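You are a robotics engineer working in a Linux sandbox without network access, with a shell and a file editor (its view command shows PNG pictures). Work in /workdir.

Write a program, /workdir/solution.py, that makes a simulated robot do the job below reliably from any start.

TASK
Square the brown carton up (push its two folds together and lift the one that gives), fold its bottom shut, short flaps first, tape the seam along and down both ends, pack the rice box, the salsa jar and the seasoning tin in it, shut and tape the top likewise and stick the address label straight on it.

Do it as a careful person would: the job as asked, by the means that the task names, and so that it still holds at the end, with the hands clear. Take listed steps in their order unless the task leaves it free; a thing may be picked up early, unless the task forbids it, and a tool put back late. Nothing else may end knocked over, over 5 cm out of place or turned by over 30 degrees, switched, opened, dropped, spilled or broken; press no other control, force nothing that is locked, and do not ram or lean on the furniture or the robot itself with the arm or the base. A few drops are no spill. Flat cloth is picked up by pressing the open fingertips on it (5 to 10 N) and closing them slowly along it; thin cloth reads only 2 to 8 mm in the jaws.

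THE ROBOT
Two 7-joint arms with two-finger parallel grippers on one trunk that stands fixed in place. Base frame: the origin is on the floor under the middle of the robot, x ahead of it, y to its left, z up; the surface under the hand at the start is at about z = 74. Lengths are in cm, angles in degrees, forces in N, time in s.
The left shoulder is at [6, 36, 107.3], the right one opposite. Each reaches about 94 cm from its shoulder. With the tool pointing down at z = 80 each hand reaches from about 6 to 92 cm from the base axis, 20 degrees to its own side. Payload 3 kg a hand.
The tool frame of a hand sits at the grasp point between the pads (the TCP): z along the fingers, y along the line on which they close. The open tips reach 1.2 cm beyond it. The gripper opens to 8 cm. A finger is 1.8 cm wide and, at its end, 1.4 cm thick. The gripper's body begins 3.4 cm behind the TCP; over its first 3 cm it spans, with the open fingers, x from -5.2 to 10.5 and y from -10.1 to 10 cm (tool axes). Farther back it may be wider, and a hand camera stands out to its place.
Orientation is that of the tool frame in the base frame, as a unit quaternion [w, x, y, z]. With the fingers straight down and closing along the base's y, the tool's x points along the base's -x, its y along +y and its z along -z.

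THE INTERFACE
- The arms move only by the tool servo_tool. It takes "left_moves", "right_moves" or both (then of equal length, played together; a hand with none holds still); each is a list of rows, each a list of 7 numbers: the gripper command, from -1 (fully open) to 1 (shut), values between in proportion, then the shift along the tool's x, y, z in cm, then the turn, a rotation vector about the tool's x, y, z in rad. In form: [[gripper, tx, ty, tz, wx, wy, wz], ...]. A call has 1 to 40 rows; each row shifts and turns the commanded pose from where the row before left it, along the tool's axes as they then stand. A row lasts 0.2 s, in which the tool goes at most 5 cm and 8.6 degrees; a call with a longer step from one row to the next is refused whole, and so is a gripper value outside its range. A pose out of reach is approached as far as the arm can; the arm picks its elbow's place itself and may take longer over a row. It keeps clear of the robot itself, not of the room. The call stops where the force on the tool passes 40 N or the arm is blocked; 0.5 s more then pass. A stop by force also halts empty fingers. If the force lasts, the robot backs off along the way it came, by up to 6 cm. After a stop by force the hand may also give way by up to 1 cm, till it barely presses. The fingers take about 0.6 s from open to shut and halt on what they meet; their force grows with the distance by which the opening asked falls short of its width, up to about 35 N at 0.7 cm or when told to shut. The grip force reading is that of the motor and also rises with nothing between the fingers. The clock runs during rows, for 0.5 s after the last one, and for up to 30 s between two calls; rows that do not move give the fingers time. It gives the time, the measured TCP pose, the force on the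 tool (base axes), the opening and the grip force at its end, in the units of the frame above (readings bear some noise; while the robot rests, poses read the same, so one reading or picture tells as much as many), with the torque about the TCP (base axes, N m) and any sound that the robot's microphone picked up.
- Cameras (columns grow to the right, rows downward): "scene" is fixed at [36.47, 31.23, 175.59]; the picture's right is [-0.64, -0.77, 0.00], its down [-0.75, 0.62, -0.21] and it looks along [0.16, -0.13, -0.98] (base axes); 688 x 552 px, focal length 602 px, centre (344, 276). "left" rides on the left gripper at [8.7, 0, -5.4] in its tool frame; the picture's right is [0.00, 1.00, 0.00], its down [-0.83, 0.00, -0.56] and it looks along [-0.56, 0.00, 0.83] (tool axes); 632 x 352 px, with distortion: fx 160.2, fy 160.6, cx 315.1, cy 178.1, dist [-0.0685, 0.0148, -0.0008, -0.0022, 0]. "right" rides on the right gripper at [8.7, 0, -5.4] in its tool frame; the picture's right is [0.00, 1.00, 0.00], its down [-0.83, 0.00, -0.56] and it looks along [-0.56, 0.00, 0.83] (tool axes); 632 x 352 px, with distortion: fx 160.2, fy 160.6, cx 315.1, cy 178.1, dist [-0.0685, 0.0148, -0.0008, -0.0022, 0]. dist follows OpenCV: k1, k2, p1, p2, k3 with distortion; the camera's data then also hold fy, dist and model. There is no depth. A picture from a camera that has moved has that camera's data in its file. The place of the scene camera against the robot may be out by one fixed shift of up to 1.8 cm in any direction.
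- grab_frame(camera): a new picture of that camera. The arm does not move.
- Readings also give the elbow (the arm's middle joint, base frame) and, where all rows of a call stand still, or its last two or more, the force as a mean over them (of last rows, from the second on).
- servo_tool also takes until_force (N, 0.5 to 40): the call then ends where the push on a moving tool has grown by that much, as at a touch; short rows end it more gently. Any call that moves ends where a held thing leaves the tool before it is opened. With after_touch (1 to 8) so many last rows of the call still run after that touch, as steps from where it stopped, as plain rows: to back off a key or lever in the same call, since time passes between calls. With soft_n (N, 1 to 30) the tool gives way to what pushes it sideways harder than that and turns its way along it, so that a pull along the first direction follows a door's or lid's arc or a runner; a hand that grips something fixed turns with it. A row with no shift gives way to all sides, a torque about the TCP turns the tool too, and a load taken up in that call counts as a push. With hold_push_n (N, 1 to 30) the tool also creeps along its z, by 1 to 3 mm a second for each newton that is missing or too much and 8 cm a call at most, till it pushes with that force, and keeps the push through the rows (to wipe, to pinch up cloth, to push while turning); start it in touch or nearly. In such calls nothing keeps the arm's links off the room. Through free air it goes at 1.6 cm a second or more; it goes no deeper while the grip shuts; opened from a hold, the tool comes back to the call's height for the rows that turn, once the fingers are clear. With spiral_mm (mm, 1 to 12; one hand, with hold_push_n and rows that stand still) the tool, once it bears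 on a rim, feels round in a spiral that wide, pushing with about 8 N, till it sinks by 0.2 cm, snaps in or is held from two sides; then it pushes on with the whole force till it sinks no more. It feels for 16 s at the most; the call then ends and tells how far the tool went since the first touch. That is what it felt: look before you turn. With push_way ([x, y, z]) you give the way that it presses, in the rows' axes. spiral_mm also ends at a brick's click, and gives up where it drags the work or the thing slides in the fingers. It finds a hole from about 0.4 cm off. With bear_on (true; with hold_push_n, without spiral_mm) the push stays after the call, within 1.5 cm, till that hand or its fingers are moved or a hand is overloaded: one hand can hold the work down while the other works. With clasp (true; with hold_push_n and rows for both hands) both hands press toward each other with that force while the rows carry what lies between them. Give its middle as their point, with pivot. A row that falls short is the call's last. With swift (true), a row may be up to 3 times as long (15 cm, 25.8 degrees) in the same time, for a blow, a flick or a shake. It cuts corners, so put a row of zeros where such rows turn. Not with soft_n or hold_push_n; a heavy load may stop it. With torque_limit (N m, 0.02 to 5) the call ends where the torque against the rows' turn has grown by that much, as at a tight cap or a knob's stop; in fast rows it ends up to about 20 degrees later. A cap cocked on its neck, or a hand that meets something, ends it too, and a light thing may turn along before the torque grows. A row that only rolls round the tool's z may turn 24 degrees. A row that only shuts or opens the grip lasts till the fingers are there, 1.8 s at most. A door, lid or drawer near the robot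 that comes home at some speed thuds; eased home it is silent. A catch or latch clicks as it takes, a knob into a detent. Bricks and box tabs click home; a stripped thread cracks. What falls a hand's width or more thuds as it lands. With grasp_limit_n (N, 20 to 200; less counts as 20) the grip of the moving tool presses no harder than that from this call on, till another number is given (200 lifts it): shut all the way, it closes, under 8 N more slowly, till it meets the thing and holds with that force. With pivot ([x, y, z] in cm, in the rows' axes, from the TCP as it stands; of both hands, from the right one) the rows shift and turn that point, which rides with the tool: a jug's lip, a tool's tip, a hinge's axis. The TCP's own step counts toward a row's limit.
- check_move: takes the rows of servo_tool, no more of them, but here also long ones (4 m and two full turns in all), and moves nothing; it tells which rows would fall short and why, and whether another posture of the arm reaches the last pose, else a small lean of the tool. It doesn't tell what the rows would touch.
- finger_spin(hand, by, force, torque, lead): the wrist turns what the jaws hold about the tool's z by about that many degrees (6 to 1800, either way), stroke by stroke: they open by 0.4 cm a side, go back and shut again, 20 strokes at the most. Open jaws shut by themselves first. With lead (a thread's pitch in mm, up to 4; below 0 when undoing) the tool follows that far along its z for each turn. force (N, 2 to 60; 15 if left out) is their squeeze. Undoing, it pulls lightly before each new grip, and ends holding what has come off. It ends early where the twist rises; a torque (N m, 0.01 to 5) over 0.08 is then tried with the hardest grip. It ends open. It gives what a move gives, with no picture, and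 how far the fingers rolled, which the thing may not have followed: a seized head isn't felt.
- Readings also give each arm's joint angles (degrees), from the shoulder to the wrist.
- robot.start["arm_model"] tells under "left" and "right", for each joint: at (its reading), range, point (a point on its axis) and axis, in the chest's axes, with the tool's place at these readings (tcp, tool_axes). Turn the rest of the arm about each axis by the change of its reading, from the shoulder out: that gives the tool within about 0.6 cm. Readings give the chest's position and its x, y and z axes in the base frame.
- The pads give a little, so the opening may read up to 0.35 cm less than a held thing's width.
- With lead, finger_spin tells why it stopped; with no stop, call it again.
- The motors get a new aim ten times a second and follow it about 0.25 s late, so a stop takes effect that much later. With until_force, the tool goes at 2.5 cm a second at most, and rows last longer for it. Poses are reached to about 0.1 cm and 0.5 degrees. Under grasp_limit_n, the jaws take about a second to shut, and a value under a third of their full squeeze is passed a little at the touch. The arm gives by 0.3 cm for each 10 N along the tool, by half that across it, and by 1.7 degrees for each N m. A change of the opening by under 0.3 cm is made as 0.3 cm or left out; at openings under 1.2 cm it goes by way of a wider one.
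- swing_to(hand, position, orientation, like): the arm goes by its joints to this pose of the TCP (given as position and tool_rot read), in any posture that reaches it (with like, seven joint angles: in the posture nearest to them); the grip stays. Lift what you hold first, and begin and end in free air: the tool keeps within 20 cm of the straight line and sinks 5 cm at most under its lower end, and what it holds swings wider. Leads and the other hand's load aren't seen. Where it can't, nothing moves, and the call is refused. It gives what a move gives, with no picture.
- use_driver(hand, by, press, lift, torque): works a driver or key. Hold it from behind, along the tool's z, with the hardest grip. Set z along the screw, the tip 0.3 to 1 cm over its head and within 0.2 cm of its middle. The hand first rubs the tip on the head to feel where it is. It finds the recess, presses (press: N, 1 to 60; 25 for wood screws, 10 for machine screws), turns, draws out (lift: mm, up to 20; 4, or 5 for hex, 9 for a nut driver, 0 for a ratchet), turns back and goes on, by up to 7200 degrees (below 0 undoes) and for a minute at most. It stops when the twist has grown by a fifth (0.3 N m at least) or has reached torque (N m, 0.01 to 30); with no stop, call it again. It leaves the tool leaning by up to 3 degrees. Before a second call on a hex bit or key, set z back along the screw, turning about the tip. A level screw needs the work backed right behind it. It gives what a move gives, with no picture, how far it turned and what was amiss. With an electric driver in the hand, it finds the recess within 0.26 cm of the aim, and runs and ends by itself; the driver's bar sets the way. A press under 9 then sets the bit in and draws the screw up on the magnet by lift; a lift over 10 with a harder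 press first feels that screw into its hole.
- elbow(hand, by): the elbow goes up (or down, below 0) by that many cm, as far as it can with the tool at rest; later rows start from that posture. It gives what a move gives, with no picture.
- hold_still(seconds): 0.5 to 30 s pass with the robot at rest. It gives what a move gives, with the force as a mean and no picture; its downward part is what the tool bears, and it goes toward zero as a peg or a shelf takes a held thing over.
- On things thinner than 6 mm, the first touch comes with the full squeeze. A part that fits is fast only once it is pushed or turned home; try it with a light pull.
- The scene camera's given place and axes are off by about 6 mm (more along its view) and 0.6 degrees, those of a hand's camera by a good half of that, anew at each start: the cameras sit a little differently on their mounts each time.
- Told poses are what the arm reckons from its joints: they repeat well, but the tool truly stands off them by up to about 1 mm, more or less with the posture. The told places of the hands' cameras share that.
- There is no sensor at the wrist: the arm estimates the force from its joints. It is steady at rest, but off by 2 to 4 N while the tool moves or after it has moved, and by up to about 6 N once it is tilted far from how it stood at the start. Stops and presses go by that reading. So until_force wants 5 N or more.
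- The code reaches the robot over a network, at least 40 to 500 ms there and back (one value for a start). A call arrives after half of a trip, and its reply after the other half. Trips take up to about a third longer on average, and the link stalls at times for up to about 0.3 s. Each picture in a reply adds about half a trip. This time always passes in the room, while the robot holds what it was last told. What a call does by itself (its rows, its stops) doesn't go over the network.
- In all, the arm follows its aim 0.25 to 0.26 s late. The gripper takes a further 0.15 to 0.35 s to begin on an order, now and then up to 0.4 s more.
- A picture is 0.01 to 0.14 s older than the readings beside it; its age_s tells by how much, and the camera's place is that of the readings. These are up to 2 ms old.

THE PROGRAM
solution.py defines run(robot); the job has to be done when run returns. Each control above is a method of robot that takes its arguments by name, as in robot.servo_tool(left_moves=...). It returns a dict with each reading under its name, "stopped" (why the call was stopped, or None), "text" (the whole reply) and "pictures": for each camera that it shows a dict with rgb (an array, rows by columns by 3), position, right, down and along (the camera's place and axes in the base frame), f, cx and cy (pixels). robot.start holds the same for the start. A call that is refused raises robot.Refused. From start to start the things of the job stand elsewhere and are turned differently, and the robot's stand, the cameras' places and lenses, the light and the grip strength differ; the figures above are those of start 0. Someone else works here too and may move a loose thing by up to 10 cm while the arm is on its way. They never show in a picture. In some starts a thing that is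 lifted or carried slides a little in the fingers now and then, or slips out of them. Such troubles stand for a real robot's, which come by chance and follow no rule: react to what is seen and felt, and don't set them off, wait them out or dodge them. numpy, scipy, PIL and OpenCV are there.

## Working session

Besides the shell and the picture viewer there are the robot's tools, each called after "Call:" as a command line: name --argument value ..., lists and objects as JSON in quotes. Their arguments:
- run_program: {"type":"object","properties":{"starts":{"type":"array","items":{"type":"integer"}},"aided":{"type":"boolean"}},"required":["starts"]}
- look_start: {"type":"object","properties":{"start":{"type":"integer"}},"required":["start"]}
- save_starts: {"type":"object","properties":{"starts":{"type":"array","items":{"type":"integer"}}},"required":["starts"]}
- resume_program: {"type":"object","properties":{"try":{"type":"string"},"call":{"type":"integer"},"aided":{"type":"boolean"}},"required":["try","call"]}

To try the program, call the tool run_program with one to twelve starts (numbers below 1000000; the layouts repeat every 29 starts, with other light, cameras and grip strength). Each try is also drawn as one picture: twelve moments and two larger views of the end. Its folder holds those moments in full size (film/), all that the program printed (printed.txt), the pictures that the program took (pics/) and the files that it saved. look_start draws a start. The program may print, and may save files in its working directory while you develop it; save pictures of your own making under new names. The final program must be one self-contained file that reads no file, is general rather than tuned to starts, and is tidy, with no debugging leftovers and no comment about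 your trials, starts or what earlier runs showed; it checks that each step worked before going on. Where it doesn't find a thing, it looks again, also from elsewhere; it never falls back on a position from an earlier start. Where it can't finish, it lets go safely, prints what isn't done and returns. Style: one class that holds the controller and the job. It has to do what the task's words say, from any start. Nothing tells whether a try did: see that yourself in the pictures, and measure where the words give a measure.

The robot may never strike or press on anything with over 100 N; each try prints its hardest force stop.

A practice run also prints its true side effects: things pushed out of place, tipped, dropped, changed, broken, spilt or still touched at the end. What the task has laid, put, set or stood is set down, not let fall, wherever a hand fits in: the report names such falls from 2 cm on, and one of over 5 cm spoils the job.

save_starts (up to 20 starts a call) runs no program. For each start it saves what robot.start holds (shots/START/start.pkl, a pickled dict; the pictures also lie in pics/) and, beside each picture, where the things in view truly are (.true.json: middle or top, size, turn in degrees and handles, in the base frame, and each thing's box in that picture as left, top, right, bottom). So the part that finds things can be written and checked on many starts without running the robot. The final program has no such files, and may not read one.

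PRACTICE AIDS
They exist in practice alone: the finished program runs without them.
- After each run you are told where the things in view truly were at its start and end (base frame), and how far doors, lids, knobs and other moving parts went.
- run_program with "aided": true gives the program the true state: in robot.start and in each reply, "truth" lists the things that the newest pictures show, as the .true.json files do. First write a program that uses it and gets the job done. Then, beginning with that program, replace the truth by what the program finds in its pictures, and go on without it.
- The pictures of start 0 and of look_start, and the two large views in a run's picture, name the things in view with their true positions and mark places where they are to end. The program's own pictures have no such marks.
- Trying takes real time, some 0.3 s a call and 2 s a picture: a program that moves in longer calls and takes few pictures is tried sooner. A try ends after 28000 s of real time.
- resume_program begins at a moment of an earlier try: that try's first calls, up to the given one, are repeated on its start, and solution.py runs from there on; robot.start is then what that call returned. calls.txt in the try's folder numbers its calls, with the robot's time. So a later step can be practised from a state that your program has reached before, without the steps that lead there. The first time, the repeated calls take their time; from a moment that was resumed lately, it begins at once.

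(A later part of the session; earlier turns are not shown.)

```bash
cd /workdir; cat src/d_job.py
```

```text
    # Seeing

    def snap(self, hand):
        picture = self.note(self.robot.grab_frame(camera=hand))["pictures"][hand]
        view = make_view(picture, self.pose(hand)[:3, :3] @ self.mounts[hand])
        return prepare_view(view, np.concatenate([self.robot_balls(each) for each in HANDS]))

    def look(self, centre, height=HIGH):
        """The views of both hands, from left and right above a point."""
        above = frame((*centre[:2], np.degrees(np.arctan2(centre[1], centre[0])) / 2), height)
        self.opening = {hand: OPEN for hand in HANDS}
        self.enter({hand: [above @ shift(-2.5, 20 * SIDE[hand]) @ turn(Y, 10) @ pointing(-Z, -X)] for hand in HANDS},
                   self.obstacles())
        return [self.snap(hand) for hand in HANDS]

    def track(self, views, name, model=None):
        """Bring a thing's place up to date, and tell how well the views show it."""
        model, old = model or name, self.places[name]
        place, merit = fit(views, model, [old])
        if merit < WELL_SEEN:
            found = search(views, model, old, 22, self.obstacles(name))
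            if found[1] > max(merit + 0.1, (SEEN + WELL_SEEN) / 2):
                place, merit = found
        if merit > SEEN:
            period = 360 if name in ("gun", "label", "leaflet") else 180
            self.places[name] = np.array([*place[:2], old[2] + wrap(place[2] - old[2], period)])
        return merit

    def survey(self):
        """Find all the things, looking from further places until each is seen well."""
        views, merits = [], {}
        for offset in ((0, 0), (0, 0), (-5, 22), (-5, -22), (10, 0)):
            centre = self.places.get("carton", (55, 5))[:2] + np.array(offset)
            views = views[-2:] + self.look(centre * min(1, 68 / np.linalg.norm(centre)))
            for name in ("carton", *THINGS) if "carton" in self.places else ("carton",):
                if merits.get(name, 0) < WELL_SEEN:
                    place, merit = search(views, "flat" if name == "carton" else name, centre, 62, self.obstacles(name))
                    if merit > merits.get(name, SEEN):
                        self.places[name], merits[name] = place, merit
            if len(merits) > len(THINGS) and min(merits.values()) > (SEEN + WELL_SEEN) / 2:
                break
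        missing = [name for name in ("carton", *THINGS) if name not in merits and name != "leaflet"]
        if missing:
            raise RuntimeError("not found: " + ", ".join(missing))
        views = self.look(self.places["carton"] * min(1, 68 / np.linalg.norm(self.places["carton"][:2])))
        self.track(views, "carton", "flat")
        self.places["carton"][2] += flat_turn(views, self.places["carton"])
        self.places["carton"][2] = wrap(self.places["carton"][2])
        points = [apply(frame(place), points) for name, place in self.places.items()
                  for _, points in MODELS["flat" if name == "carton" else name]]
        self.table = ConvexHull(np.concatenate(points)[:, :2]).equations

    def inspect(self, *states):
        """Look at the carton, and take the one of these states that it shows best."""
        views = self.look(self.places["carton"], max(HIGH, TABLE + 18 + max(bounds(each)[1][2] for each in states)))
        self.state = max(states, key=lambda state: fit(views, state, [self.places["carton"]])[1])
        if self.track(views, "carton", self.state) < SEEN:
            raise RuntimeError("the carton is not as it should be")
        for name in THINGS[1:]:
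            if name in self.places:
                self.track(views, name)

    # Choosing where to work

    def spots(self):
        """Places for the carton that are surely on the table, which lies under all the things."""
        return [np.array([x, y, yaw], float) for x in range(40, 73, 2) for y in range(-40, 31, 2)
                if self.support((x, y)) > 4 for yaw in range(-42, 37, 6)]

    def support(self, place):
        return -(self.table @ (*place[:2], 1)).max()

    def costs(self, penalty, place, tasks):
        """Rate a place step by step for tasks, each a script in the carton's frame and what it must avoid."""
        pose = frame(place)
        shoulders = {hand: apply(np.linalg.inv(pose), self.arms[hand]["points"][1:2]) for hand in HANDS}
        reach = np.concatenate([np.linalg.norm(wrists[hand] - shoulders[hand], axis=1)
                                for _, wrists, _, _ in tasks for hand in HANDS])
        yield penalty + (max(reach.max() - 74, 0) / 3) ** 2 + (max(27 - reach.min(), 0) / 2) ** 2
        yield sum(crowding(clearance(placed(pose, balls), blocks).min(), 1.5) for _, _, balls, blocks in tasks)
        for script, _, _, blocks in tasks:
            yield self.plan(ways_of(script, pose), blocks, False)[0][0] / 2

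    def task(self, script, without=(), loads={}):
        ways = stretch(ways_of(script, np.eye(4)), 2, 10)
        wrists = {hand: way[:, :3, 3] - 27 * way[:, :3, 2] for hand, way in ways.items()}
        balls = np.concatenate([hand_balls(way, OPEN, loads.get(hand, ())).reshape(-1, 4) for hand, way in ways.items()])
        balls = balls[np.unique(np.round(balls), axis=0, return_index=True)[1]]
        return script, wrists, balls, self.obstacles("carton", *without)

    def carrying_costs(self, script, start, state, give=0):
        """Rate a script that clasps the carton at a place and carries it; it may push things by `give`."""
        blocks = self.obstacles("carton")
        ways = stretch(ways_of(script), 3, 12)
        yield crowding(min(clearance(hand_balls(way), blocks).min() for way in ways.values()), 1)
        carried = np.array(ways_of(script[2:-2])["left"])
        room = placed(carried @ np.linalg.inv(carried[0]) @ frame(start), lattice(*bounds(state)))
        yield crowding(clearance(room, blocks).min() + give, 1.5 + give)
        yield self.plan(ways_of(script), blocks, False)[0][0] / 2

    def travel(self, place):
        change = place - self.places["carton"]
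        return (np.linalg.norm(change[:2]) / 25 + abs(change[2]) / 100 + (max(9 - self.support(place), 0) / 2.5) ** 2
                + ((place[2] - 0.4 * (place[1] - 10)) / 14) ** 2)

    def choose(self, options):
        choice = cheapest(options)
        if choice is None:
            raise RuntimeError("there is no room for it within reach")
        return choice

    # The carton

    def perform(self, scripts, opening=OPEN):
        """Play that one of some scripts which suits the carton's place best."""
        pose, blocks = frame(self.places["carton"]), self.obstacles("carton")
        script = min(scripts, key=lambda each: self.plan(ways_of(each, pose), blocks)[0][0])
        self.opening = {hand: opening for hand in HANDS}
        self.enter(ways_of(script, pose), blocks)
        self.play(script, pose)

    def carry(self, script, end):
        """Play a script that clasps the carton, if both hands then feel it between them."""
        self.opening = {hand: OPEN for hand in HANDS}
        self.enter(ways_of(script), self.obstacles("carton"))
        self.play(script[:2])
        free = self.force("left") - self.force("right")
        self.play(script[2:3])
        apart = (self.aim["left"] - self.aim["right"])[:3, 3]
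        if (self.force("left") - self.force("right") - free) @ apart < 4 * np.linalg.norm(apart):
            self.play(script[1::-1])
            raise RuntimeError("the hands do not feel the carton")
        self.play(script[3:])
        self.places["carton"] = np.array(end)

    def square(self):
        start = self.places["carton"]
        tasks = {lean: [self.task(squaring(lean)), self.task(turning(np.zeros(3), np.zeros(3), 1))] for lean in (0, 12)}

        def slide_costs(end, hand, lift):
            yield from self.carrying_costs(sliding(start, end, hand, lift), start, "flat", 1.5)

        options = [((start, lean, None), self.costs(lean / 12, start, tasks[lean])) for lean in tasks]
        options += [((end, 0, slide), itertools.chain(self.costs(3 + self.travel(end) + slide[1] / 2, end, tasks[0]),
                                                      slide_costs(end, *slide)))
                    for end in self.spots() for slide in (("left", 0), ("right", 0))]
        end, lean, slide = self.choose(options)
        if slide:
            self.carry(sliding(start, end, *slide), end)
            self.inspect("flat")
        self.perform([squaring(lean)], 4)

    def roll(self, quarter, tasks):
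        """Roll the carton by a quarter turn, to a place that suits one of some lists of tasks."""
        start = self.places["carton"]

        def roll_costs(end):
            yield from self.carrying_costs(turning(start, end, quarter), start, self.state)

        end = self.choose((end, itertools.chain(self.costs(self.travel(end), end, each), roll_costs(end)))
                          for end in self.spots() for each in tasks)
        self.carry(turning(start, end, quarter), end)

    def upturn(self):
        tape = self.task(taping(UPTURNED), ["gun"], {"right": GUN_BALLS})
        onward = self.task(turning(np.zeros(3), np.zeros(3), 2))
        self.roll(1, [[tape, self.task(script), onward] for script in either_way(folding_bottom())])

    def turn_over(self):
        quarter = 2 if self.state == "bottom taped" else 3
        tape = self.task(taping(UPRIGHT), ["gun", *GOODS], {"right": GUN_BALLS})
        last = self.task(turning(np.zeros(3), np.zeros(3), 3))
        self.roll(quarter, [[tape, self.task(fold, GOODS), self.task(spread), last]
                            for fold, spread in zip(either_way(folding_top()), either_way(spreading()))])

    # The gun and the goods

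    def pick(self, name, hands, onward):
        """Take a thing up with the hand and the grasp that suit it and the way onward best."""
        for _ in range(6):
            pose, blocks = frame(self.places[name]), self.obstacles(name)

            def grasp_costs(hand, cost, grasp, width):
                way = stretch({hand: [shift(z=6) @ pose @ grasp, pose @ grasp]}, 1, 10)[hand]
                yield np.linalg.norm(pose[:3, 3] - self.arms[hand]["points"][1]) / 15
                yield cost + crowding(clearance(hand_balls(way, min(width + 2.4, OPEN)), blocks).min() + 0.5, 1.5)
                yield self.plan({hand: way[[0, -1]]}, blocks, False)[0][0]
                yield self.plan({hand: onward(grasp, width)}, self.obstacles(name, "carton"), False)[0][0] if onward else 0

            hand, grasp, width = self.choose(((hand, grasp, width), grasp_costs(hand, cost, grasp, width))
                                             for hand in hands for cost, grasp, width in grasps(name))
            self.park(OTHER[hand])
            self.opening[hand] = min(width + 2.4, OPEN)
            self.enter({hand: [shift(z=8) @ pose @ grasp, pose @ grasp]}, blocks)
            if self.close_in(hand, name, grasp):
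                self.grip(0, hand)
                self.go(hand, shift(z=2) @ self.aim[hand], step=1, rest=1)
                if abs(self.width(hand) - width) < 0.6:
                    return hand, grasp, width
                self.go(hand, shift(z=-2) @ self.aim[hand], step=1)
                self.grip(width + 2.4, hand)
            self.go(hand, at_height(self.aim[hand], TABLE + 24))
            self.track([self.snap(hand)], name)
        raise RuntimeError(f"the {name} could not be grasped")

    def close_in(self, hand, name, grasp):
        """Lower the open hand round a thing, looking again on the way. False if it is no longer there."""
        top = bounds(name)[1][2] - grasp[2, 3] + TIP
        for height in (top + 6, top + 1, 0):
            before = self.places[name]
            goal = shift(z=height) @ frame(before) @ grasp
            if self.go(hand, goal, **({"step": 3, "rest": 1} if height else {"step": 0.5, "until_force": 8})):
                return False
            if height and (self.track([self.snap(hand)], name) < SEEN
                           or np.linalg.norm((self.places[name] - before)[:2]) > 2):
                return False
            if height:
                self.go(hand, shift(z=height) @ frame(self.places[name]) @ grasp, step=1)
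        return True

    def park(self, hand):
        self.enter({hand: [shift(36, 42 * SIDE[hand], HIGH + 3) @ pointing(-Z, -X)]}, self.obstacles())

    def set_down(self, hand, pose, opening):
        """Lower what a hand holds until it stands, let go and lift the hand off."""
        self.go(hand, shift(z=2.5) @ pose, step=2.5, rest=2)
        if self.go(hand, shift(z=-0.4) @ pose, step=0.3, until_force=7):
            self.go(hand, shift(z=0.15) @ self.aim[hand])
        self.grip(opening, hand)
        self.load[hand] = ()
        self.go(hand, self.aim[hand] @ shift(z=-3), step=1)
        self.go(hand, shift(z=12) @ self.aim[hand])

    def tape(self):
        hinge = UPTURNED if self.state == "bottom folded" else UPRIGHT
        script, pose = taping(hinge), frame(self.places["carton"])
        self.pick("gun", ["right"], None)
        home = shift(z=-2) @ self.aim["right"]
        self.load["right"] = GUN_BALLS
        place = self.places.pop("gun")
        self.go("right", shift(z=12) @ home)
        self.opening["left"] = OPEN
        self.enter(ways_of(script, pose), self.obstacles("carton"))
        self.play(script, pose)
        self.enter({"right": [shift(z=12) @ home, home]}, self.obstacles())
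        self.go("right", shift(z=12) @ home)
        self.set_down("right", home, 4.6)
        self.places["gun"] = place

    def pack(self, name):
        def onward(grasp, width):
            end = frame(self.places["carton"]) @ stowing(name, grasp, width)
            return [shift(z=20) @ end, end]

        hand, grasp, width = self.pick(name, HANDS, onward)
        self.load[hand] = placed(np.linalg.inv(grasp), lattice(*bounds(name)))
        del self.places[name]
        self.go(hand, shift(z=8) @ self.aim[hand])
        above, end = onward(grasp, width)
        self.enter({hand: [above, end]}, self.obstacles("carton"))
        self.go(hand, above)
        if abs(self.width(hand) - width) > 0.6:
            raise RuntimeError(f"the {name} slipped")
        self.set_down(hand, end, width + 1.2)
        self.inspect("spread")

    # The job

    def advance(self, state, step):
        """Do a step that brings the carton into a new state, and check by sight that it has."""
        before = self.state
        for _ in range(3):
            step()
            self.inspect(state, before)
            if self.state == state:
                return
        raise RuntimeError(f"the carton is still {before}")

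    def steps(self):
        return [("find the things", self.survey),
                ("square the carton up", lambda: self.advance("tall", self.square)),
                ("stand it on its top", lambda: self.advance("tube", self.upturn)),
                ("fold its bottom", lambda: self.advance("bottom folded", lambda: self.perform(either_way(folding_bottom())))),
                ("tape its bottom", lambda: self.advance("bottom taped", self.tape)),
                ("turn it on its side", lambda: self.advance("on its side", self.turn_over)),
                ("turn it upright", lambda: self.advance("open", self.turn_over)),
                ("spread its top flaps", lambda: self.advance("spread", lambda: self.perform(either_way(spreading())))),
                *((f"pack the {name}", lambda name=name: self.pack(name)) for name in GOODS),
                ("fold its top", lambda: self.advance("top folded", lambda: self.perform(either_way(folding_top())))),
                ("tape its top", lambda: self.advance("top taped", self.tape))]

    def work(self):
        for _, step in self.steps():
            step()


def run(robot):
    Packer(robot).work()
```

```bash
cd /workdir; cat src/c_motion.py
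```

```text
class Packer:
    """The controller of the two arms, and the job."""

    def __init__(self, robot):
        self.robot = robot
        self.reading = robot.start
        self.sounds = []
        self.arms = {hand: self.arm_model(hand) for hand in HANDS}
        self.aim = {hand: self.pose(hand) for hand in HANDS}
        self.opening = {hand: OPEN for hand in HANDS}
        self.load = {hand: () for hand in HANDS}
        self.mounts = {hand: mount_error(robot.start["pictures"][hand], self.pose(hand)) for hand in HANDS}
        self.state = "flat"
        self.places = {}

    # Readings

    def note(self, reply):
        if "left_position" in reply:
            self.reading = reply
        self.sounds += [line for line in reply.get("text", "").splitlines() if line.startswith("heard")]
        return reply

    def pose(self, hand):
        pose = shift(*self.reading[hand + "_position"])
        pose[:3, :3] = Rotation.from_quat(np.roll(self.reading[hand + "_tool_rot"], -1)).as_matrix()
        return pose

    def force(self, hand):
        return np.array(self.reading[hand + "_force"])

    def width(self, hand):
        return self.reading[hand + "_grip_width"]

    def joints(self, hand):
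        return np.array(self.reading[hand + "_joint angles"], float)

    # Kinematics, for many postures at once

    def arm_model(self, hand):
        start = self.robot.start
        model = start["arm_model"][hand]
        chest = shift(*start["chest position"])
        chest[:3, :3] = np.array(start["chest axes"]).T
        tool = shift(*model["tcp"])
        tool[:3, :3] = Rotation.from_matrix(np.array(model["tool_axes"]).T).as_matrix()
        axes = np.array(model["axis"]) @ chest[:3, :3].T
        axes /= np.linalg.norm(axes, axis=1, keepdims=True)
        return {"zero": np.array(model["at"]), "range": np.array(model["range"]).T, "axes": axes,
                "points": apply(chest, model["point"]), "tool": chest @ tool,
                "cross": np.cross(np.eye(3), axes[:, None])}

    def forward(self, hand, postures):
        """The tool's poses, and a point on each joint's axis and that axis."""
        arm = self.arms[hand]
        angles = (postures - arm["zero"])[:, :, None, None]
        steps = np.eye(3) + sin(angles) * arm["cross"] + (1 - cos(angles)) * (arm["cross"] @ arm["cross"])
        link = np.tile(np.eye(4), (len(postures), 1, 1))
        points, axes = np.empty((2, len(postures), 7, 3))
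        for i in range(7):
            points[:, i] = link[:, :3, :3] @ arm["points"][i] + link[:, :3, 3]
            axes[:, i] = link[:, :3, :3] @ arm["axes"][i]
            link[:, :3, :3] = link[:, :3, :3] @ steps[:, i]
            link[:, :3, 3] = points[:, i] - link[:, :3, :3] @ arm["points"][i]
        return link @ arm["tool"], points, axes

    def inverse(self, hand, postures, goal, rounds=4):
        """Move the postures to a pose by the least turn of the joints, as the robot does."""
        for left in range(rounds, -1, -1):
            tool, points, axes = self.forward(hand, postures)
            spin = Rotation.from_matrix(goal[:3, :3] @ tool[:, :3, :3].transpose(0, 2, 1)).as_rotvec()
            error = np.c_[(goal[:3, 3] - tool[:, :3, 3]) / 100, spin]
            miss = np.linalg.norm(error, axis=1)
            if not left or miss.max() < 1e-3:
                return postures, miss
            jacobian = np.concatenate([np.cross(axes, tool[:, None, :3, 3] - points) / 100, axes], 2)
            square = jacobian.transpose(0, 2, 1) @ jacobian + 1e-4 * np.eye(6)
            change = (jacobian @ np.linalg.solve(square, error[..., None]))[..., 0]
            change *= np.minimum(1, 0.4 / (np.abs(change).max(1, keepdims=True) + 1e-9))
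            postures = np.clip(postures + np.degrees(change), *self.arms[hand]["range"])

    def arm_balls(self, hand, postures):
        """Balls that fill an arm from the shoulder to the wrist; the forearm bulges to one side."""
        tool, points, axes = self.forward(hand, postures.reshape(-1, 7))
        shoulder, elbow, wrist = points[:, 1], points[:, 3], points[:, 4]
        upper, fore, bulge = (-SIDE[hand] * axes[:, i] for i in (2, 4, 5))
        balls = [(shoulder + upper * length, 7.5) for length in (-10, 0, 12, 24)]
        balls += [(elbow + axes[:, 3] * out, 6.3) for out in (-5, 5)]
        balls += [(wrist - fore * back + bulge * out, radius) for back, out, radius in (
            (27, 0, 6.2), (19, 3, 5.8), (13, 8, 3.8), (7, 9, 3.8), (0, 7, 5.2), (0, 0, 5.2))]
        balls += [(tool[:, :3, 3] - tool[:, :3, 2] * back, 4.7) for back in (17, 24)]
        balls = np.stack([np.c_[centre, np.full(len(centre), radius)] for centre, radius in balls], 1)
        return balls.reshape(postures.shape[:-1] + balls.shape[1:])

    def robot_balls(self, hand):
        return np.r_[self.arm_balls(hand, self.joints(hand)), hand_balls(self.pose(hand), self.width(hand))]

    # Planning

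    def obstacles(self, *without):
        return [part for name, place in self.places.items() if name not in without
                for part in blocks_of(self.state if name == "carton" else name, place)]

    def seeds(self, hand, pose):
        """A spread of postures that reach a pose."""
        postures = np.random.default_rng(0).uniform((-100, -60, -100, 40, -130, -20, -170),
                                                    (100, 70, 100, 160, 130, 160, 100), (90, 7))
        postures, miss = self.inverse(hand, postures, pose, 25)
        postures = postures[miss < 3e-3]
        return postures[np.unique(np.round(postures / 20), axis=0, return_index=True)[1]]

    def rate(self, hand, postures, way, blocks):
        """Follow a filled way from each posture; give the costs and the joints along it."""
        track, worst = [], np.zeros(len(postures))
        for pose in way:
            postures, miss = self.inverse(hand, postures, pose)
            track.append(postures)
            worst = np.maximum(worst, miss)
        track = np.stack(track, 1)
        low, high = self.arms[hand]["range"]
        margin = np.minimum(track - low, high - track)
        margin[..., 3] = np.minimum(track[..., 3] - 26, 180 - track[..., 3])
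        balls = self.arm_balls(hand, track)[:, :, 4:]
        gap = np.minimum(clearance(balls, blocks), balls[..., 2] - balls[..., 3] - TABLE)
        cost = 3 * (np.clip(1 - margin / 22, 0, None) ** 2).sum(-1) + crowding(gap.min(-1), 3)
        cost += 0.5 * (np.clip(36 - SIDE[hand] * balls[:, :, :2, 1].mean(-1), 0, None) / 30) ** 2
        cost += 0.5 * (np.clip(130 - balls[:, :, :2, 2].mean(-1), 0, None) / 25) ** 2
        return cost.max(1) + np.where(worst > 5e-3, UNFIT + 100 * worst, 0), track

    def gate(self, hand, pose):
        """The pose above all things from which a hand comes to a pose, drawn in if that is too far out."""
        pose = at_height(pose, max(HIGH, pose[2, 3]))
        out = pose[:3, 3] - 27 * pose[:3, 2] - self.arms[hand]["points"][1]
        spare = np.sqrt(max(66 ** 2 - out[2] ** 2, 0)) / np.hypot(*out[:2])
        return shift(*out[:2] * min(spare - 1, 0)) @ pose

    def postures(self, hand, way, blocks, transit):
        """The best postures in which to begin a way: (cost, joints along the way, straight there)."""
        seeds = self.seeds(hand, way[0])
        if not len(seeds):
            return []
        penalty = np.zeros(len(seeds))
        if transit:
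            here, others = self.gate(hand, self.aim[hand]), self.obstacles()
            now = self.inverse(hand, self.joints(hand)[None], here, 8)[0]
            sweep = now + np.linspace(0, 1, 12)[:, None] * (seeds[:, None] - now)
            tools = self.forward(hand, sweep.reshape(-1, 7))[0].reshape(len(seeds), -1, 4, 4)
            balls = np.concatenate([hand_balls(tools, OPEN, self.load[hand]), self.arm_balls(hand, sweep)[:, :, 4:]], 2)
            penalty = 0.5 + np.abs(seeds - now).max(1) / 400 + crowding(clearance(balls, others).min((1, 2)), 4) / 4
            lead = stretch({hand: [here, way[0]]}, 5, 12)[hand]
            cost, track = self.rate(hand, now, lead, others)
            cost += crowding(clearance(hand_balls(lead, OPEN, self.load[hand]), others).min(), 1)
            seeds, penalty = np.r_[track[:, -1], seeds], np.r_[np.maximum(cost - 2.5, 0), penalty]
        cost, track = self.rate(hand, seeds, way, blocks)
        cost += penalty
        return [(cost[i], track[i], transit and i == 0) for i in np.argsort(cost)[:8]]

    def plan(self, ways, blocks, transit=True):
        """Choose the arms' postures for ways played together: [(cost, {hand: option})], best first."""
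        ways = stretch({hand: [self.gate(hand, way[0]), *way] for hand, way in ways.items()}, 6, 14)
        options = {hand: self.postures(hand, way, blocks, transit) for hand, way in ways.items()}
        balls = {hand: [self.arm_balls(hand, track)[:, 2:] for _, track, _ in options[hand]] for hand in ways}
        plans = []
        for choice in itertools.product(*(range(len(options[hand])) for hand in ways)):
            chosen = {hand: options[hand][i] for hand, i in zip(ways, choice)}
            bodies = [balls[hand][i] for hand, i in zip(ways, choice)]
            if len(bodies) == 1 and transit:
                bodies.append(self.robot_balls(OTHER[next(iter(ways))])[None])
            cost = sum(option[0] for option in chosen.values())
            if len(bodies) == 2:
                a, b = bodies[0][:, :, None], bodies[1][:, None]
                gap = (np.linalg.norm(a[..., :3] - b[..., :3], axis=-1) - a[..., 3] - b[..., 3]).min()
                cost += crowding(gap + 1, 7)
            plans.append((cost, chosen))
        return sorted(plans, key=lambda plan: plan[0]) or [(10 * UNFIT, {})]

    # Motion

    def move(self, ways, step=4.0, angle=8.0, rest=0, **options):
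        """Play ways from the commanded poses on. A step is made in 0.2 s."""
        ways = stretch({hand: [self.aim[hand], *way] for hand, way in ways.items()}, step, angle)
        rows = {}
        for hand, way in ways.items():
            steps = np.linalg.inv(way[:-1]) @ way[1:]
            steps = np.c_[steps[:, :3, 3], Rotation.from_matrix(steps[:, :3, :3]).as_rotvec()]
            steps = np.r_[steps, np.zeros((rest, 6))]
            rows[hand + "_moves"] = np.c_[np.full(len(steps), 1 - 2 * self.opening[hand] / OPEN), steps]
        for first in range(0, len(steps), 40):
            part = {name: moves[first:first + 40].tolist() for name, moves in rows.items()}
            stopped = self.note(self.robot.servo_tool(**part, **options))["stopped"]
            if stopped:
                break
        for hand, way in ways.items():
            off = np.linalg.inv(way[-1]) @ self.pose(hand)
            if not stopped and (np.linalg.norm(off[:3, 3]) > 1.5 or np.trace(off[:3, :3]) < 1 + 2 * cos(6)):
                stopped = f"the {hand} hand fell short"
        for hand, way in ways.items():
            self.aim[hand] = self.pose(hand) if stopped else way[-1]
        if stopped and "until_force" not in options:
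            raise RuntimeError(stopped)
        return stopped

    def go(self, hand, *way, **options):
        return self.move({hand: way}, **options)

    def play(self, script, pose=shift(z=TABLE)):
        for step, pairs in script:
            here = [np.linalg.inv(pose) @ self.aim[hand] for hand in HANDS]
            ways = ways_of([(step, [here, *pairs])], pose)
            self.move({hand: way[1:] for hand, way in ways.items()}, step, 7, rest=2)

    def grip(self, opening, *hands):
        self.opening.update({hand: min(opening, OPEN) for hand in hands})
        self.move({hand: [self.aim[hand]] for hand in hands}, rest=4)

    def rise(self, *hands):
        low = {hand: [self.gate(hand, self.aim[hand])] for hand in hands if self.aim[hand][2, 3] < HIGH - 0.5}
        if low:
            self.move(low)

    def enter(self, ways, blocks):
        """Bring the hands high above the beginnings of their ways, in postures that suit the ways."""
        self.rise(*ways)
        refusal = "it is out of reach"
        gates = {hand: self.gate(hand, way[0]) for hand, way in ways.items()}
        for cost, chosen in self.plan(ways, blocks)[:12]:
            if cost >= UNFIT:
                break
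            try:
                for hand, (_, track, straight) in chosen.items():
                    if not straight:
                        self.swing(hand, gates[hand], track[0])
                self.move({hand: [gates[hand]] for hand in ways})
                return
            except self.robot.Refused as error:
                refusal = str(error)
        raise RuntimeError(refusal)

    def swing(self, hand, pose, posture):
        reply = self.note(self.robot.swing_to(
            hand=hand, position=pose[:3, 3].tolist(), like=posture.tolist(),
            orientation=np.roll(Rotation.from_matrix(pose[:3, :3]).as_quat(), 1).tolist()))
        self.aim[hand] = self.pose(hand) if reply["stopped"] else pose
        if reply["stopped"]:
            raise RuntimeError(reply["stopped"])
```

```bash
cd /workdir; cat src/b_sight.py
```

```text
def project(view, points):
    """The pixels at which a view shows points."""
    local = apply(np.linalg.inv(view["eye"]), np.reshape(points, (-1, 3)))
    x, y = np.clip(local[:, :2] / np.maximum(local[:, 2:], 1e-3), -2.6, 2.6).T
    k1, k2, p1, p2, k3 = view["dist"]
    r2 = x * x + y * y
    gain = 1 + r2 * (k1 + r2 * (k2 + r2 * k3))
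    u = view["cx"] + view["f"] * (x * gain + 2 * p1 * x * y + p2 * (r2 + 2 * x * x))
    v = view["cy"] + view["fy"] * (y * gain + 2 * p2 * x * y + p1 * (r2 + 2 * y * y))
    return np.stack([u, v], -1).reshape(np.shape(points)[:-1] + (2,)).astype(np.float32)


def sample(image, pixels):
    return cv2.remap(image, pixels, None, cv2.INTER_LINEAR)


def rays(view, pixels):
    lens = np.array([[view["f"], 0, view["cx"]], [0, view["fy"], view["cy"]], [0, 0, 1]])
    flat = cv2.undistortPoints(np.float64(pixels).reshape(-1, 1, 2), lens, np.float64(view["dist"]))[:, 0]
    out = np.c_[flat, np.ones(len(flat))] @ view["eye"][:3, :3].T
    return (out / np.linalg.norm(out, axis=1, keepdims=True)).reshape(np.shape(pixels)[:-1] + (3,))


def level(view, points, z):
    """Where the lines of sight to points cross the height z."""
    eye = view["eye"][:3, 3]
    return eye[:2] + (points[:, :2] - eye[:2]) * (z - eye[2]) / np.minimum(points[:, 2:] - eye[2], -1e-3)


def make_view(picture, correction=(0, 0, 0)):
    eye = shift(*np.add(picture["position"], correction))
    eye[:3, :3] = np.column_stack([picture["right"], picture["down"], picture["along"]])
    return dict(picture, eye=eye, rgb=np.float32(picture["rgb"]))


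def mount_error(picture, tool):
    """How far a hand's camera sits from its told place, by where the open fingers' dark pads end."""
    view = make_view(picture)
    light = np.log(cv2.GaussianBlur(view["rgb"].mean(2), (0, 0), 0.8) + 20)
    corners = np.array(PAD_EDGE)
    shares = np.linspace(0.1, 0.9, 9)[:, None, None]
    edge = (corners[:-1] + shares * np.diff(corners, axis=0)).reshape(-1, 3)
    edge = np.r_[edge, edge * (1, -1, 1)]
    outward = np.float32(np.sign(edge[:, 1:2]) * (1.6, 0))
    best = np.zeros(3)
    for step in (0.1, 0.02):
        errors = best + step * np.array(list(itertools.product(range(-11, 12), repeat=3)))
        pixels = project(view, apply(tool, edge - errors[:, None]))
        contrast = sample(light, pixels + outward) - sample(light, pixels - outward)
        best = errors[np.argmax(np.tanh(contrast / 0.7).sum(1))]
    return best


def prepare_view(view, balls):
    """Mark what the robot hides, and scale the colours so that the table's grey becomes 1."""
    height, width = view["rgb"].shape[:2]
    sight = rays(view, np.dstack(np.meshgrid(np.arange(1.5, width, 4), np.arange(1.5, height, 4))))
    towards = balls[:, :3] - view["eye"][:3, 3]
    spare = (towards ** 2).sum(1) - (balls[:, 3] + 0.4) ** 2
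    hidden = (sight @ towards[spare > 4].T > np.sqrt(spare[spare > 4])).any(-1) | (sight[..., 2] > -0.3)
    view["seen"] = cv2.resize(np.float32(~hidden), (width, height))
    colours = cv2.resize(view["rgb"], hidden.shape[::-1], interpolation=cv2.INTER_AREA)
    greys = colours[~hidden & (sight[..., 2] < -0.6)]
    greys = greys[(greys.min(1) > 0.78 * greys.max(1)) & (greys.mean(1) > 55)]
    if len(greys) > 50:
        view["rgb"] = view["rgb"] / np.float32(np.median(greys, 0))
    return view


def evidence(rgb, colours):
    """How well each pixel has one of the named colours, from -1 to 1."""
    hue, saturation, brightness = cv2.split(cv2.cvtColor(rgb, cv2.COLOR_RGB2HSV))
    best = np.full_like(hue, -1)
    for colour in colours.split():
        hues, saturations, values = COLOURS[colour]
        value = brightness
        if colour == "silver":      # it differs from the table next to it only by a little more red
            value = (rgb[..., 0] / np.median(np.r_[rgb[..., 0][(saturation < 0.2) & (value > 0.7)], 1])) ** 2
        margins = [(saturation - saturations[0]) / 0.1, (saturations[1] - saturation) / 0.1,
                   (value - values[0]) / 0.2, (values[1] - value) / 0.15]
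        if hues:
            margins.append((np.ptp(hues) / 2 - np.abs(wrap(hue - np.mean(hues)))) / 4)
        best = np.maximum(best, np.min(margins, 0))
    return np.float32(np.minimum(best, 1))


def outlines(view, model, place, z):
    pose = frame(place)
    return [level(view, apply(pose, points), z) for _, points in model]


def matcher(views, model, places, reach, scale):
    """A function that tells how well a model matches the views, within a reach of these places.

    Each view is laid out flat at the model's top, with `scale` pixels to the cm. The model is painted
    on it part by part, with a rim round it that should have none of its colours.
    """
    z = TABLE + max(points[:, 2].max() for _, points in model)
    sheets = []
    for view in views:
        cover = np.concatenate([np.concatenate(outlines(view, model, place, z)) for place in places])
        low, high = cover.min(0) - reach, cover.max(0) + reach
        xs, ys = np.meshgrid(*(np.arange(a, min(b, a + 120), 1 / scale) for a, b in zip(low, high)))
        pixels = project(view, np.dstack([xs, ys, np.full_like(xs, z)]))
        rgb, seen = sample(view["rgb"], pixels), sample(view["seen"], pixels)
        maps = {colour: evidence(rgb, colour) * seen for colour, _ in model}
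        rim = -np.max(list(maps.values()), 0)
        weight = 1 / np.sum((view["eye"][:3, 3] - (*places[0][:2], z)) ** 2)
        sheets.append((view, low, weight, seen, [rim] + [maps[colour] for colour, _ in model]))

    def match(place):
        """For the rim and for each part: the evidence in it, the area that is seen, and its whole area."""
        totals = np.zeros((len(model) + 1, 3))
        for view, low, weight, seen, maps in sheets:
            canvas = np.zeros(seen.shape, np.uint8)
            hulls = [cv2.convexHull(np.int32(np.round((outline - low) * scale * 16)))
                     for outline in outlines(view, model, place, z)]
            cv2.polylines(canvas, hulls, True, 1, int(2 * RIM * scale), shift=4)
            for index, hull in enumerate(hulls):
                cv2.fillConvexPoly(canvas, hull, index + 2, shift=4)
            for index, values in enumerate(maps):
                mask = cv2.compare(canvas, index + 1, cv2.CMP_EQ)
                area = weight * cv2.countNonZero(mask)
                totals[index] += area * cv2.mean(values, mask)[0], area * cv2.mean(seen, mask)[0], area
        return totals

    return match


def climb(score, place, steps, rounds):
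    """Go uphill from a place, with steps that are halved so many times."""
    place, steps, best = np.array(place, float), np.array(steps, float), score(place)
    for _ in range(rounds):
        for _ in range(8):
            start = best
            for move in np.r_[np.diag(steps), -np.diag(steps)]:
                value = score(place + move) if move.any() else best
                if value > best:
                    place, best = place + move, value
            if best == start:
                break
        steps /= 2
    return place


def fit(views, name, starts, fine=True):
    """Fit a thing's model to the views from some places: the best place, and its merit up to 1."""
    model = MODELS[name]
    size = np.ptp(np.concatenate([points for _, points in model])[:, :2], axis=0).max()
    lever = 0 if name == "jar" else 115 / size
    stages = [(4 + size / 6, 2 + 16 / size, 0.6 + size / 30, 3), (2.5, 4 + 60 / size, 0.3, 4)]
    for reach, scale, step, rounds in stages[:1 + fine]:
        match = matcher(views, model, starts, reach, scale)

        def score(place):
            totals = match(place).sum(0)
            return totals[0] / (totals[2] + 1e-9)

        ends = [climb(score, start, (step, step, step * lever), rounds) for start in sorted(starts, key=score)[-2:]]
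        starts = [max(ends, key=score)]
    x, y, yaw = starts[0]
    totals = match(starts[0])
    rim, body = totals[0], totals[1:].sum(0)
    parts = totals[1:, 0] / (totals[1:, 1] + 0.03 * body[2] + 1e-9)
    merit = (rim[0] / (rim[1] + 1e-9) + body[0] / (body[1] + 1e-9) + parts.min()) / 3
    return np.array([x, y, wrap(yaw)]), merit * min(1, 2.5 * body[1] / (body[2] + 1e-9))


def search(views, name, centre, radius, blocks):
    """Fit a thing from patches within a radius and outside the blocks: the best place and its merit."""
    xs, ys = np.meshgrid(*(np.arange(c - radius, c + radius, 0.4) for c in centre[:2]))
    found = []
    for colours, points in MODELS[name]:
        colour = colours.split()[0]
        middle, expected = points.mean(0), cv2.contourArea(cv2.convexHull(np.float32(points[:, :2])))
        patches, tried = [], []
        for view in views if colour != "silver" else ():
            pixels = project(view, np.dstack([xs, ys, np.full_like(xs, TABLE + middle[2])]))
            mask = evidence(sample(view["rgb"], pixels), colour) * sample(view["seen"], pixels) > 0
            mask = cv2.morphologyEx(np.uint8(mask), cv2.MORPH_CLOSE, np.ones((3, 3), np.uint8))
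            _, _, stats, centres = cv2.connectedComponentsWithStats(mask)
            patches += zip(np.abs(np.log(0.16 * stats[1:, 4] / expected)), (xs[0, 0], ys[0, 0]) + 0.4 * centres[1:])
        for misfit, spot in sorted(patches, key=lambda patch: patch[0]):
            free = 25 < np.linalg.norm(spot) < 115 and clearance(np.array([*spot, TABLE + 0.5, 0]), blocks) > 0
            if free and misfit < 2 and len(tried) < 10 and all(np.linalg.norm(spot - other) > 2 for other in tried):
                tried.append(spot)
                found.append(fit(views, name, [(*spot - apply(turn(Z, yaw), [middle])[0, :2], yaw)
                                               for yaw in YAWS.get(name, range(0, 360, 20))], False))
    if not found:
        return None, -1
    return fit(views, name, [max(found, key=lambda item: item[1])[0]])


def flat_turn(views, place):
    """0 if the flat carton shows the slots between its flaps left of its middle, else 180."""
    xs, ys = np.meshgrid(np.r_[-12:-6:0.3, 6:12:0.3], np.arange(2, 5, 0.1))
    depths = []
    for yaw in (0, 180):
        points = apply(frame(place) @ turn(Z, yaw), np.dstack([xs, ys, np.full_like(xs, 0.9)]))
        lines = [sample(view["rgb"], project(view, points)).mean((1, 2)) for view in views]
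        depths.append(sum(1 - line.min() / np.median(line) for line in lines))
    return 0 if depths[0] > depths[1] else 180
```

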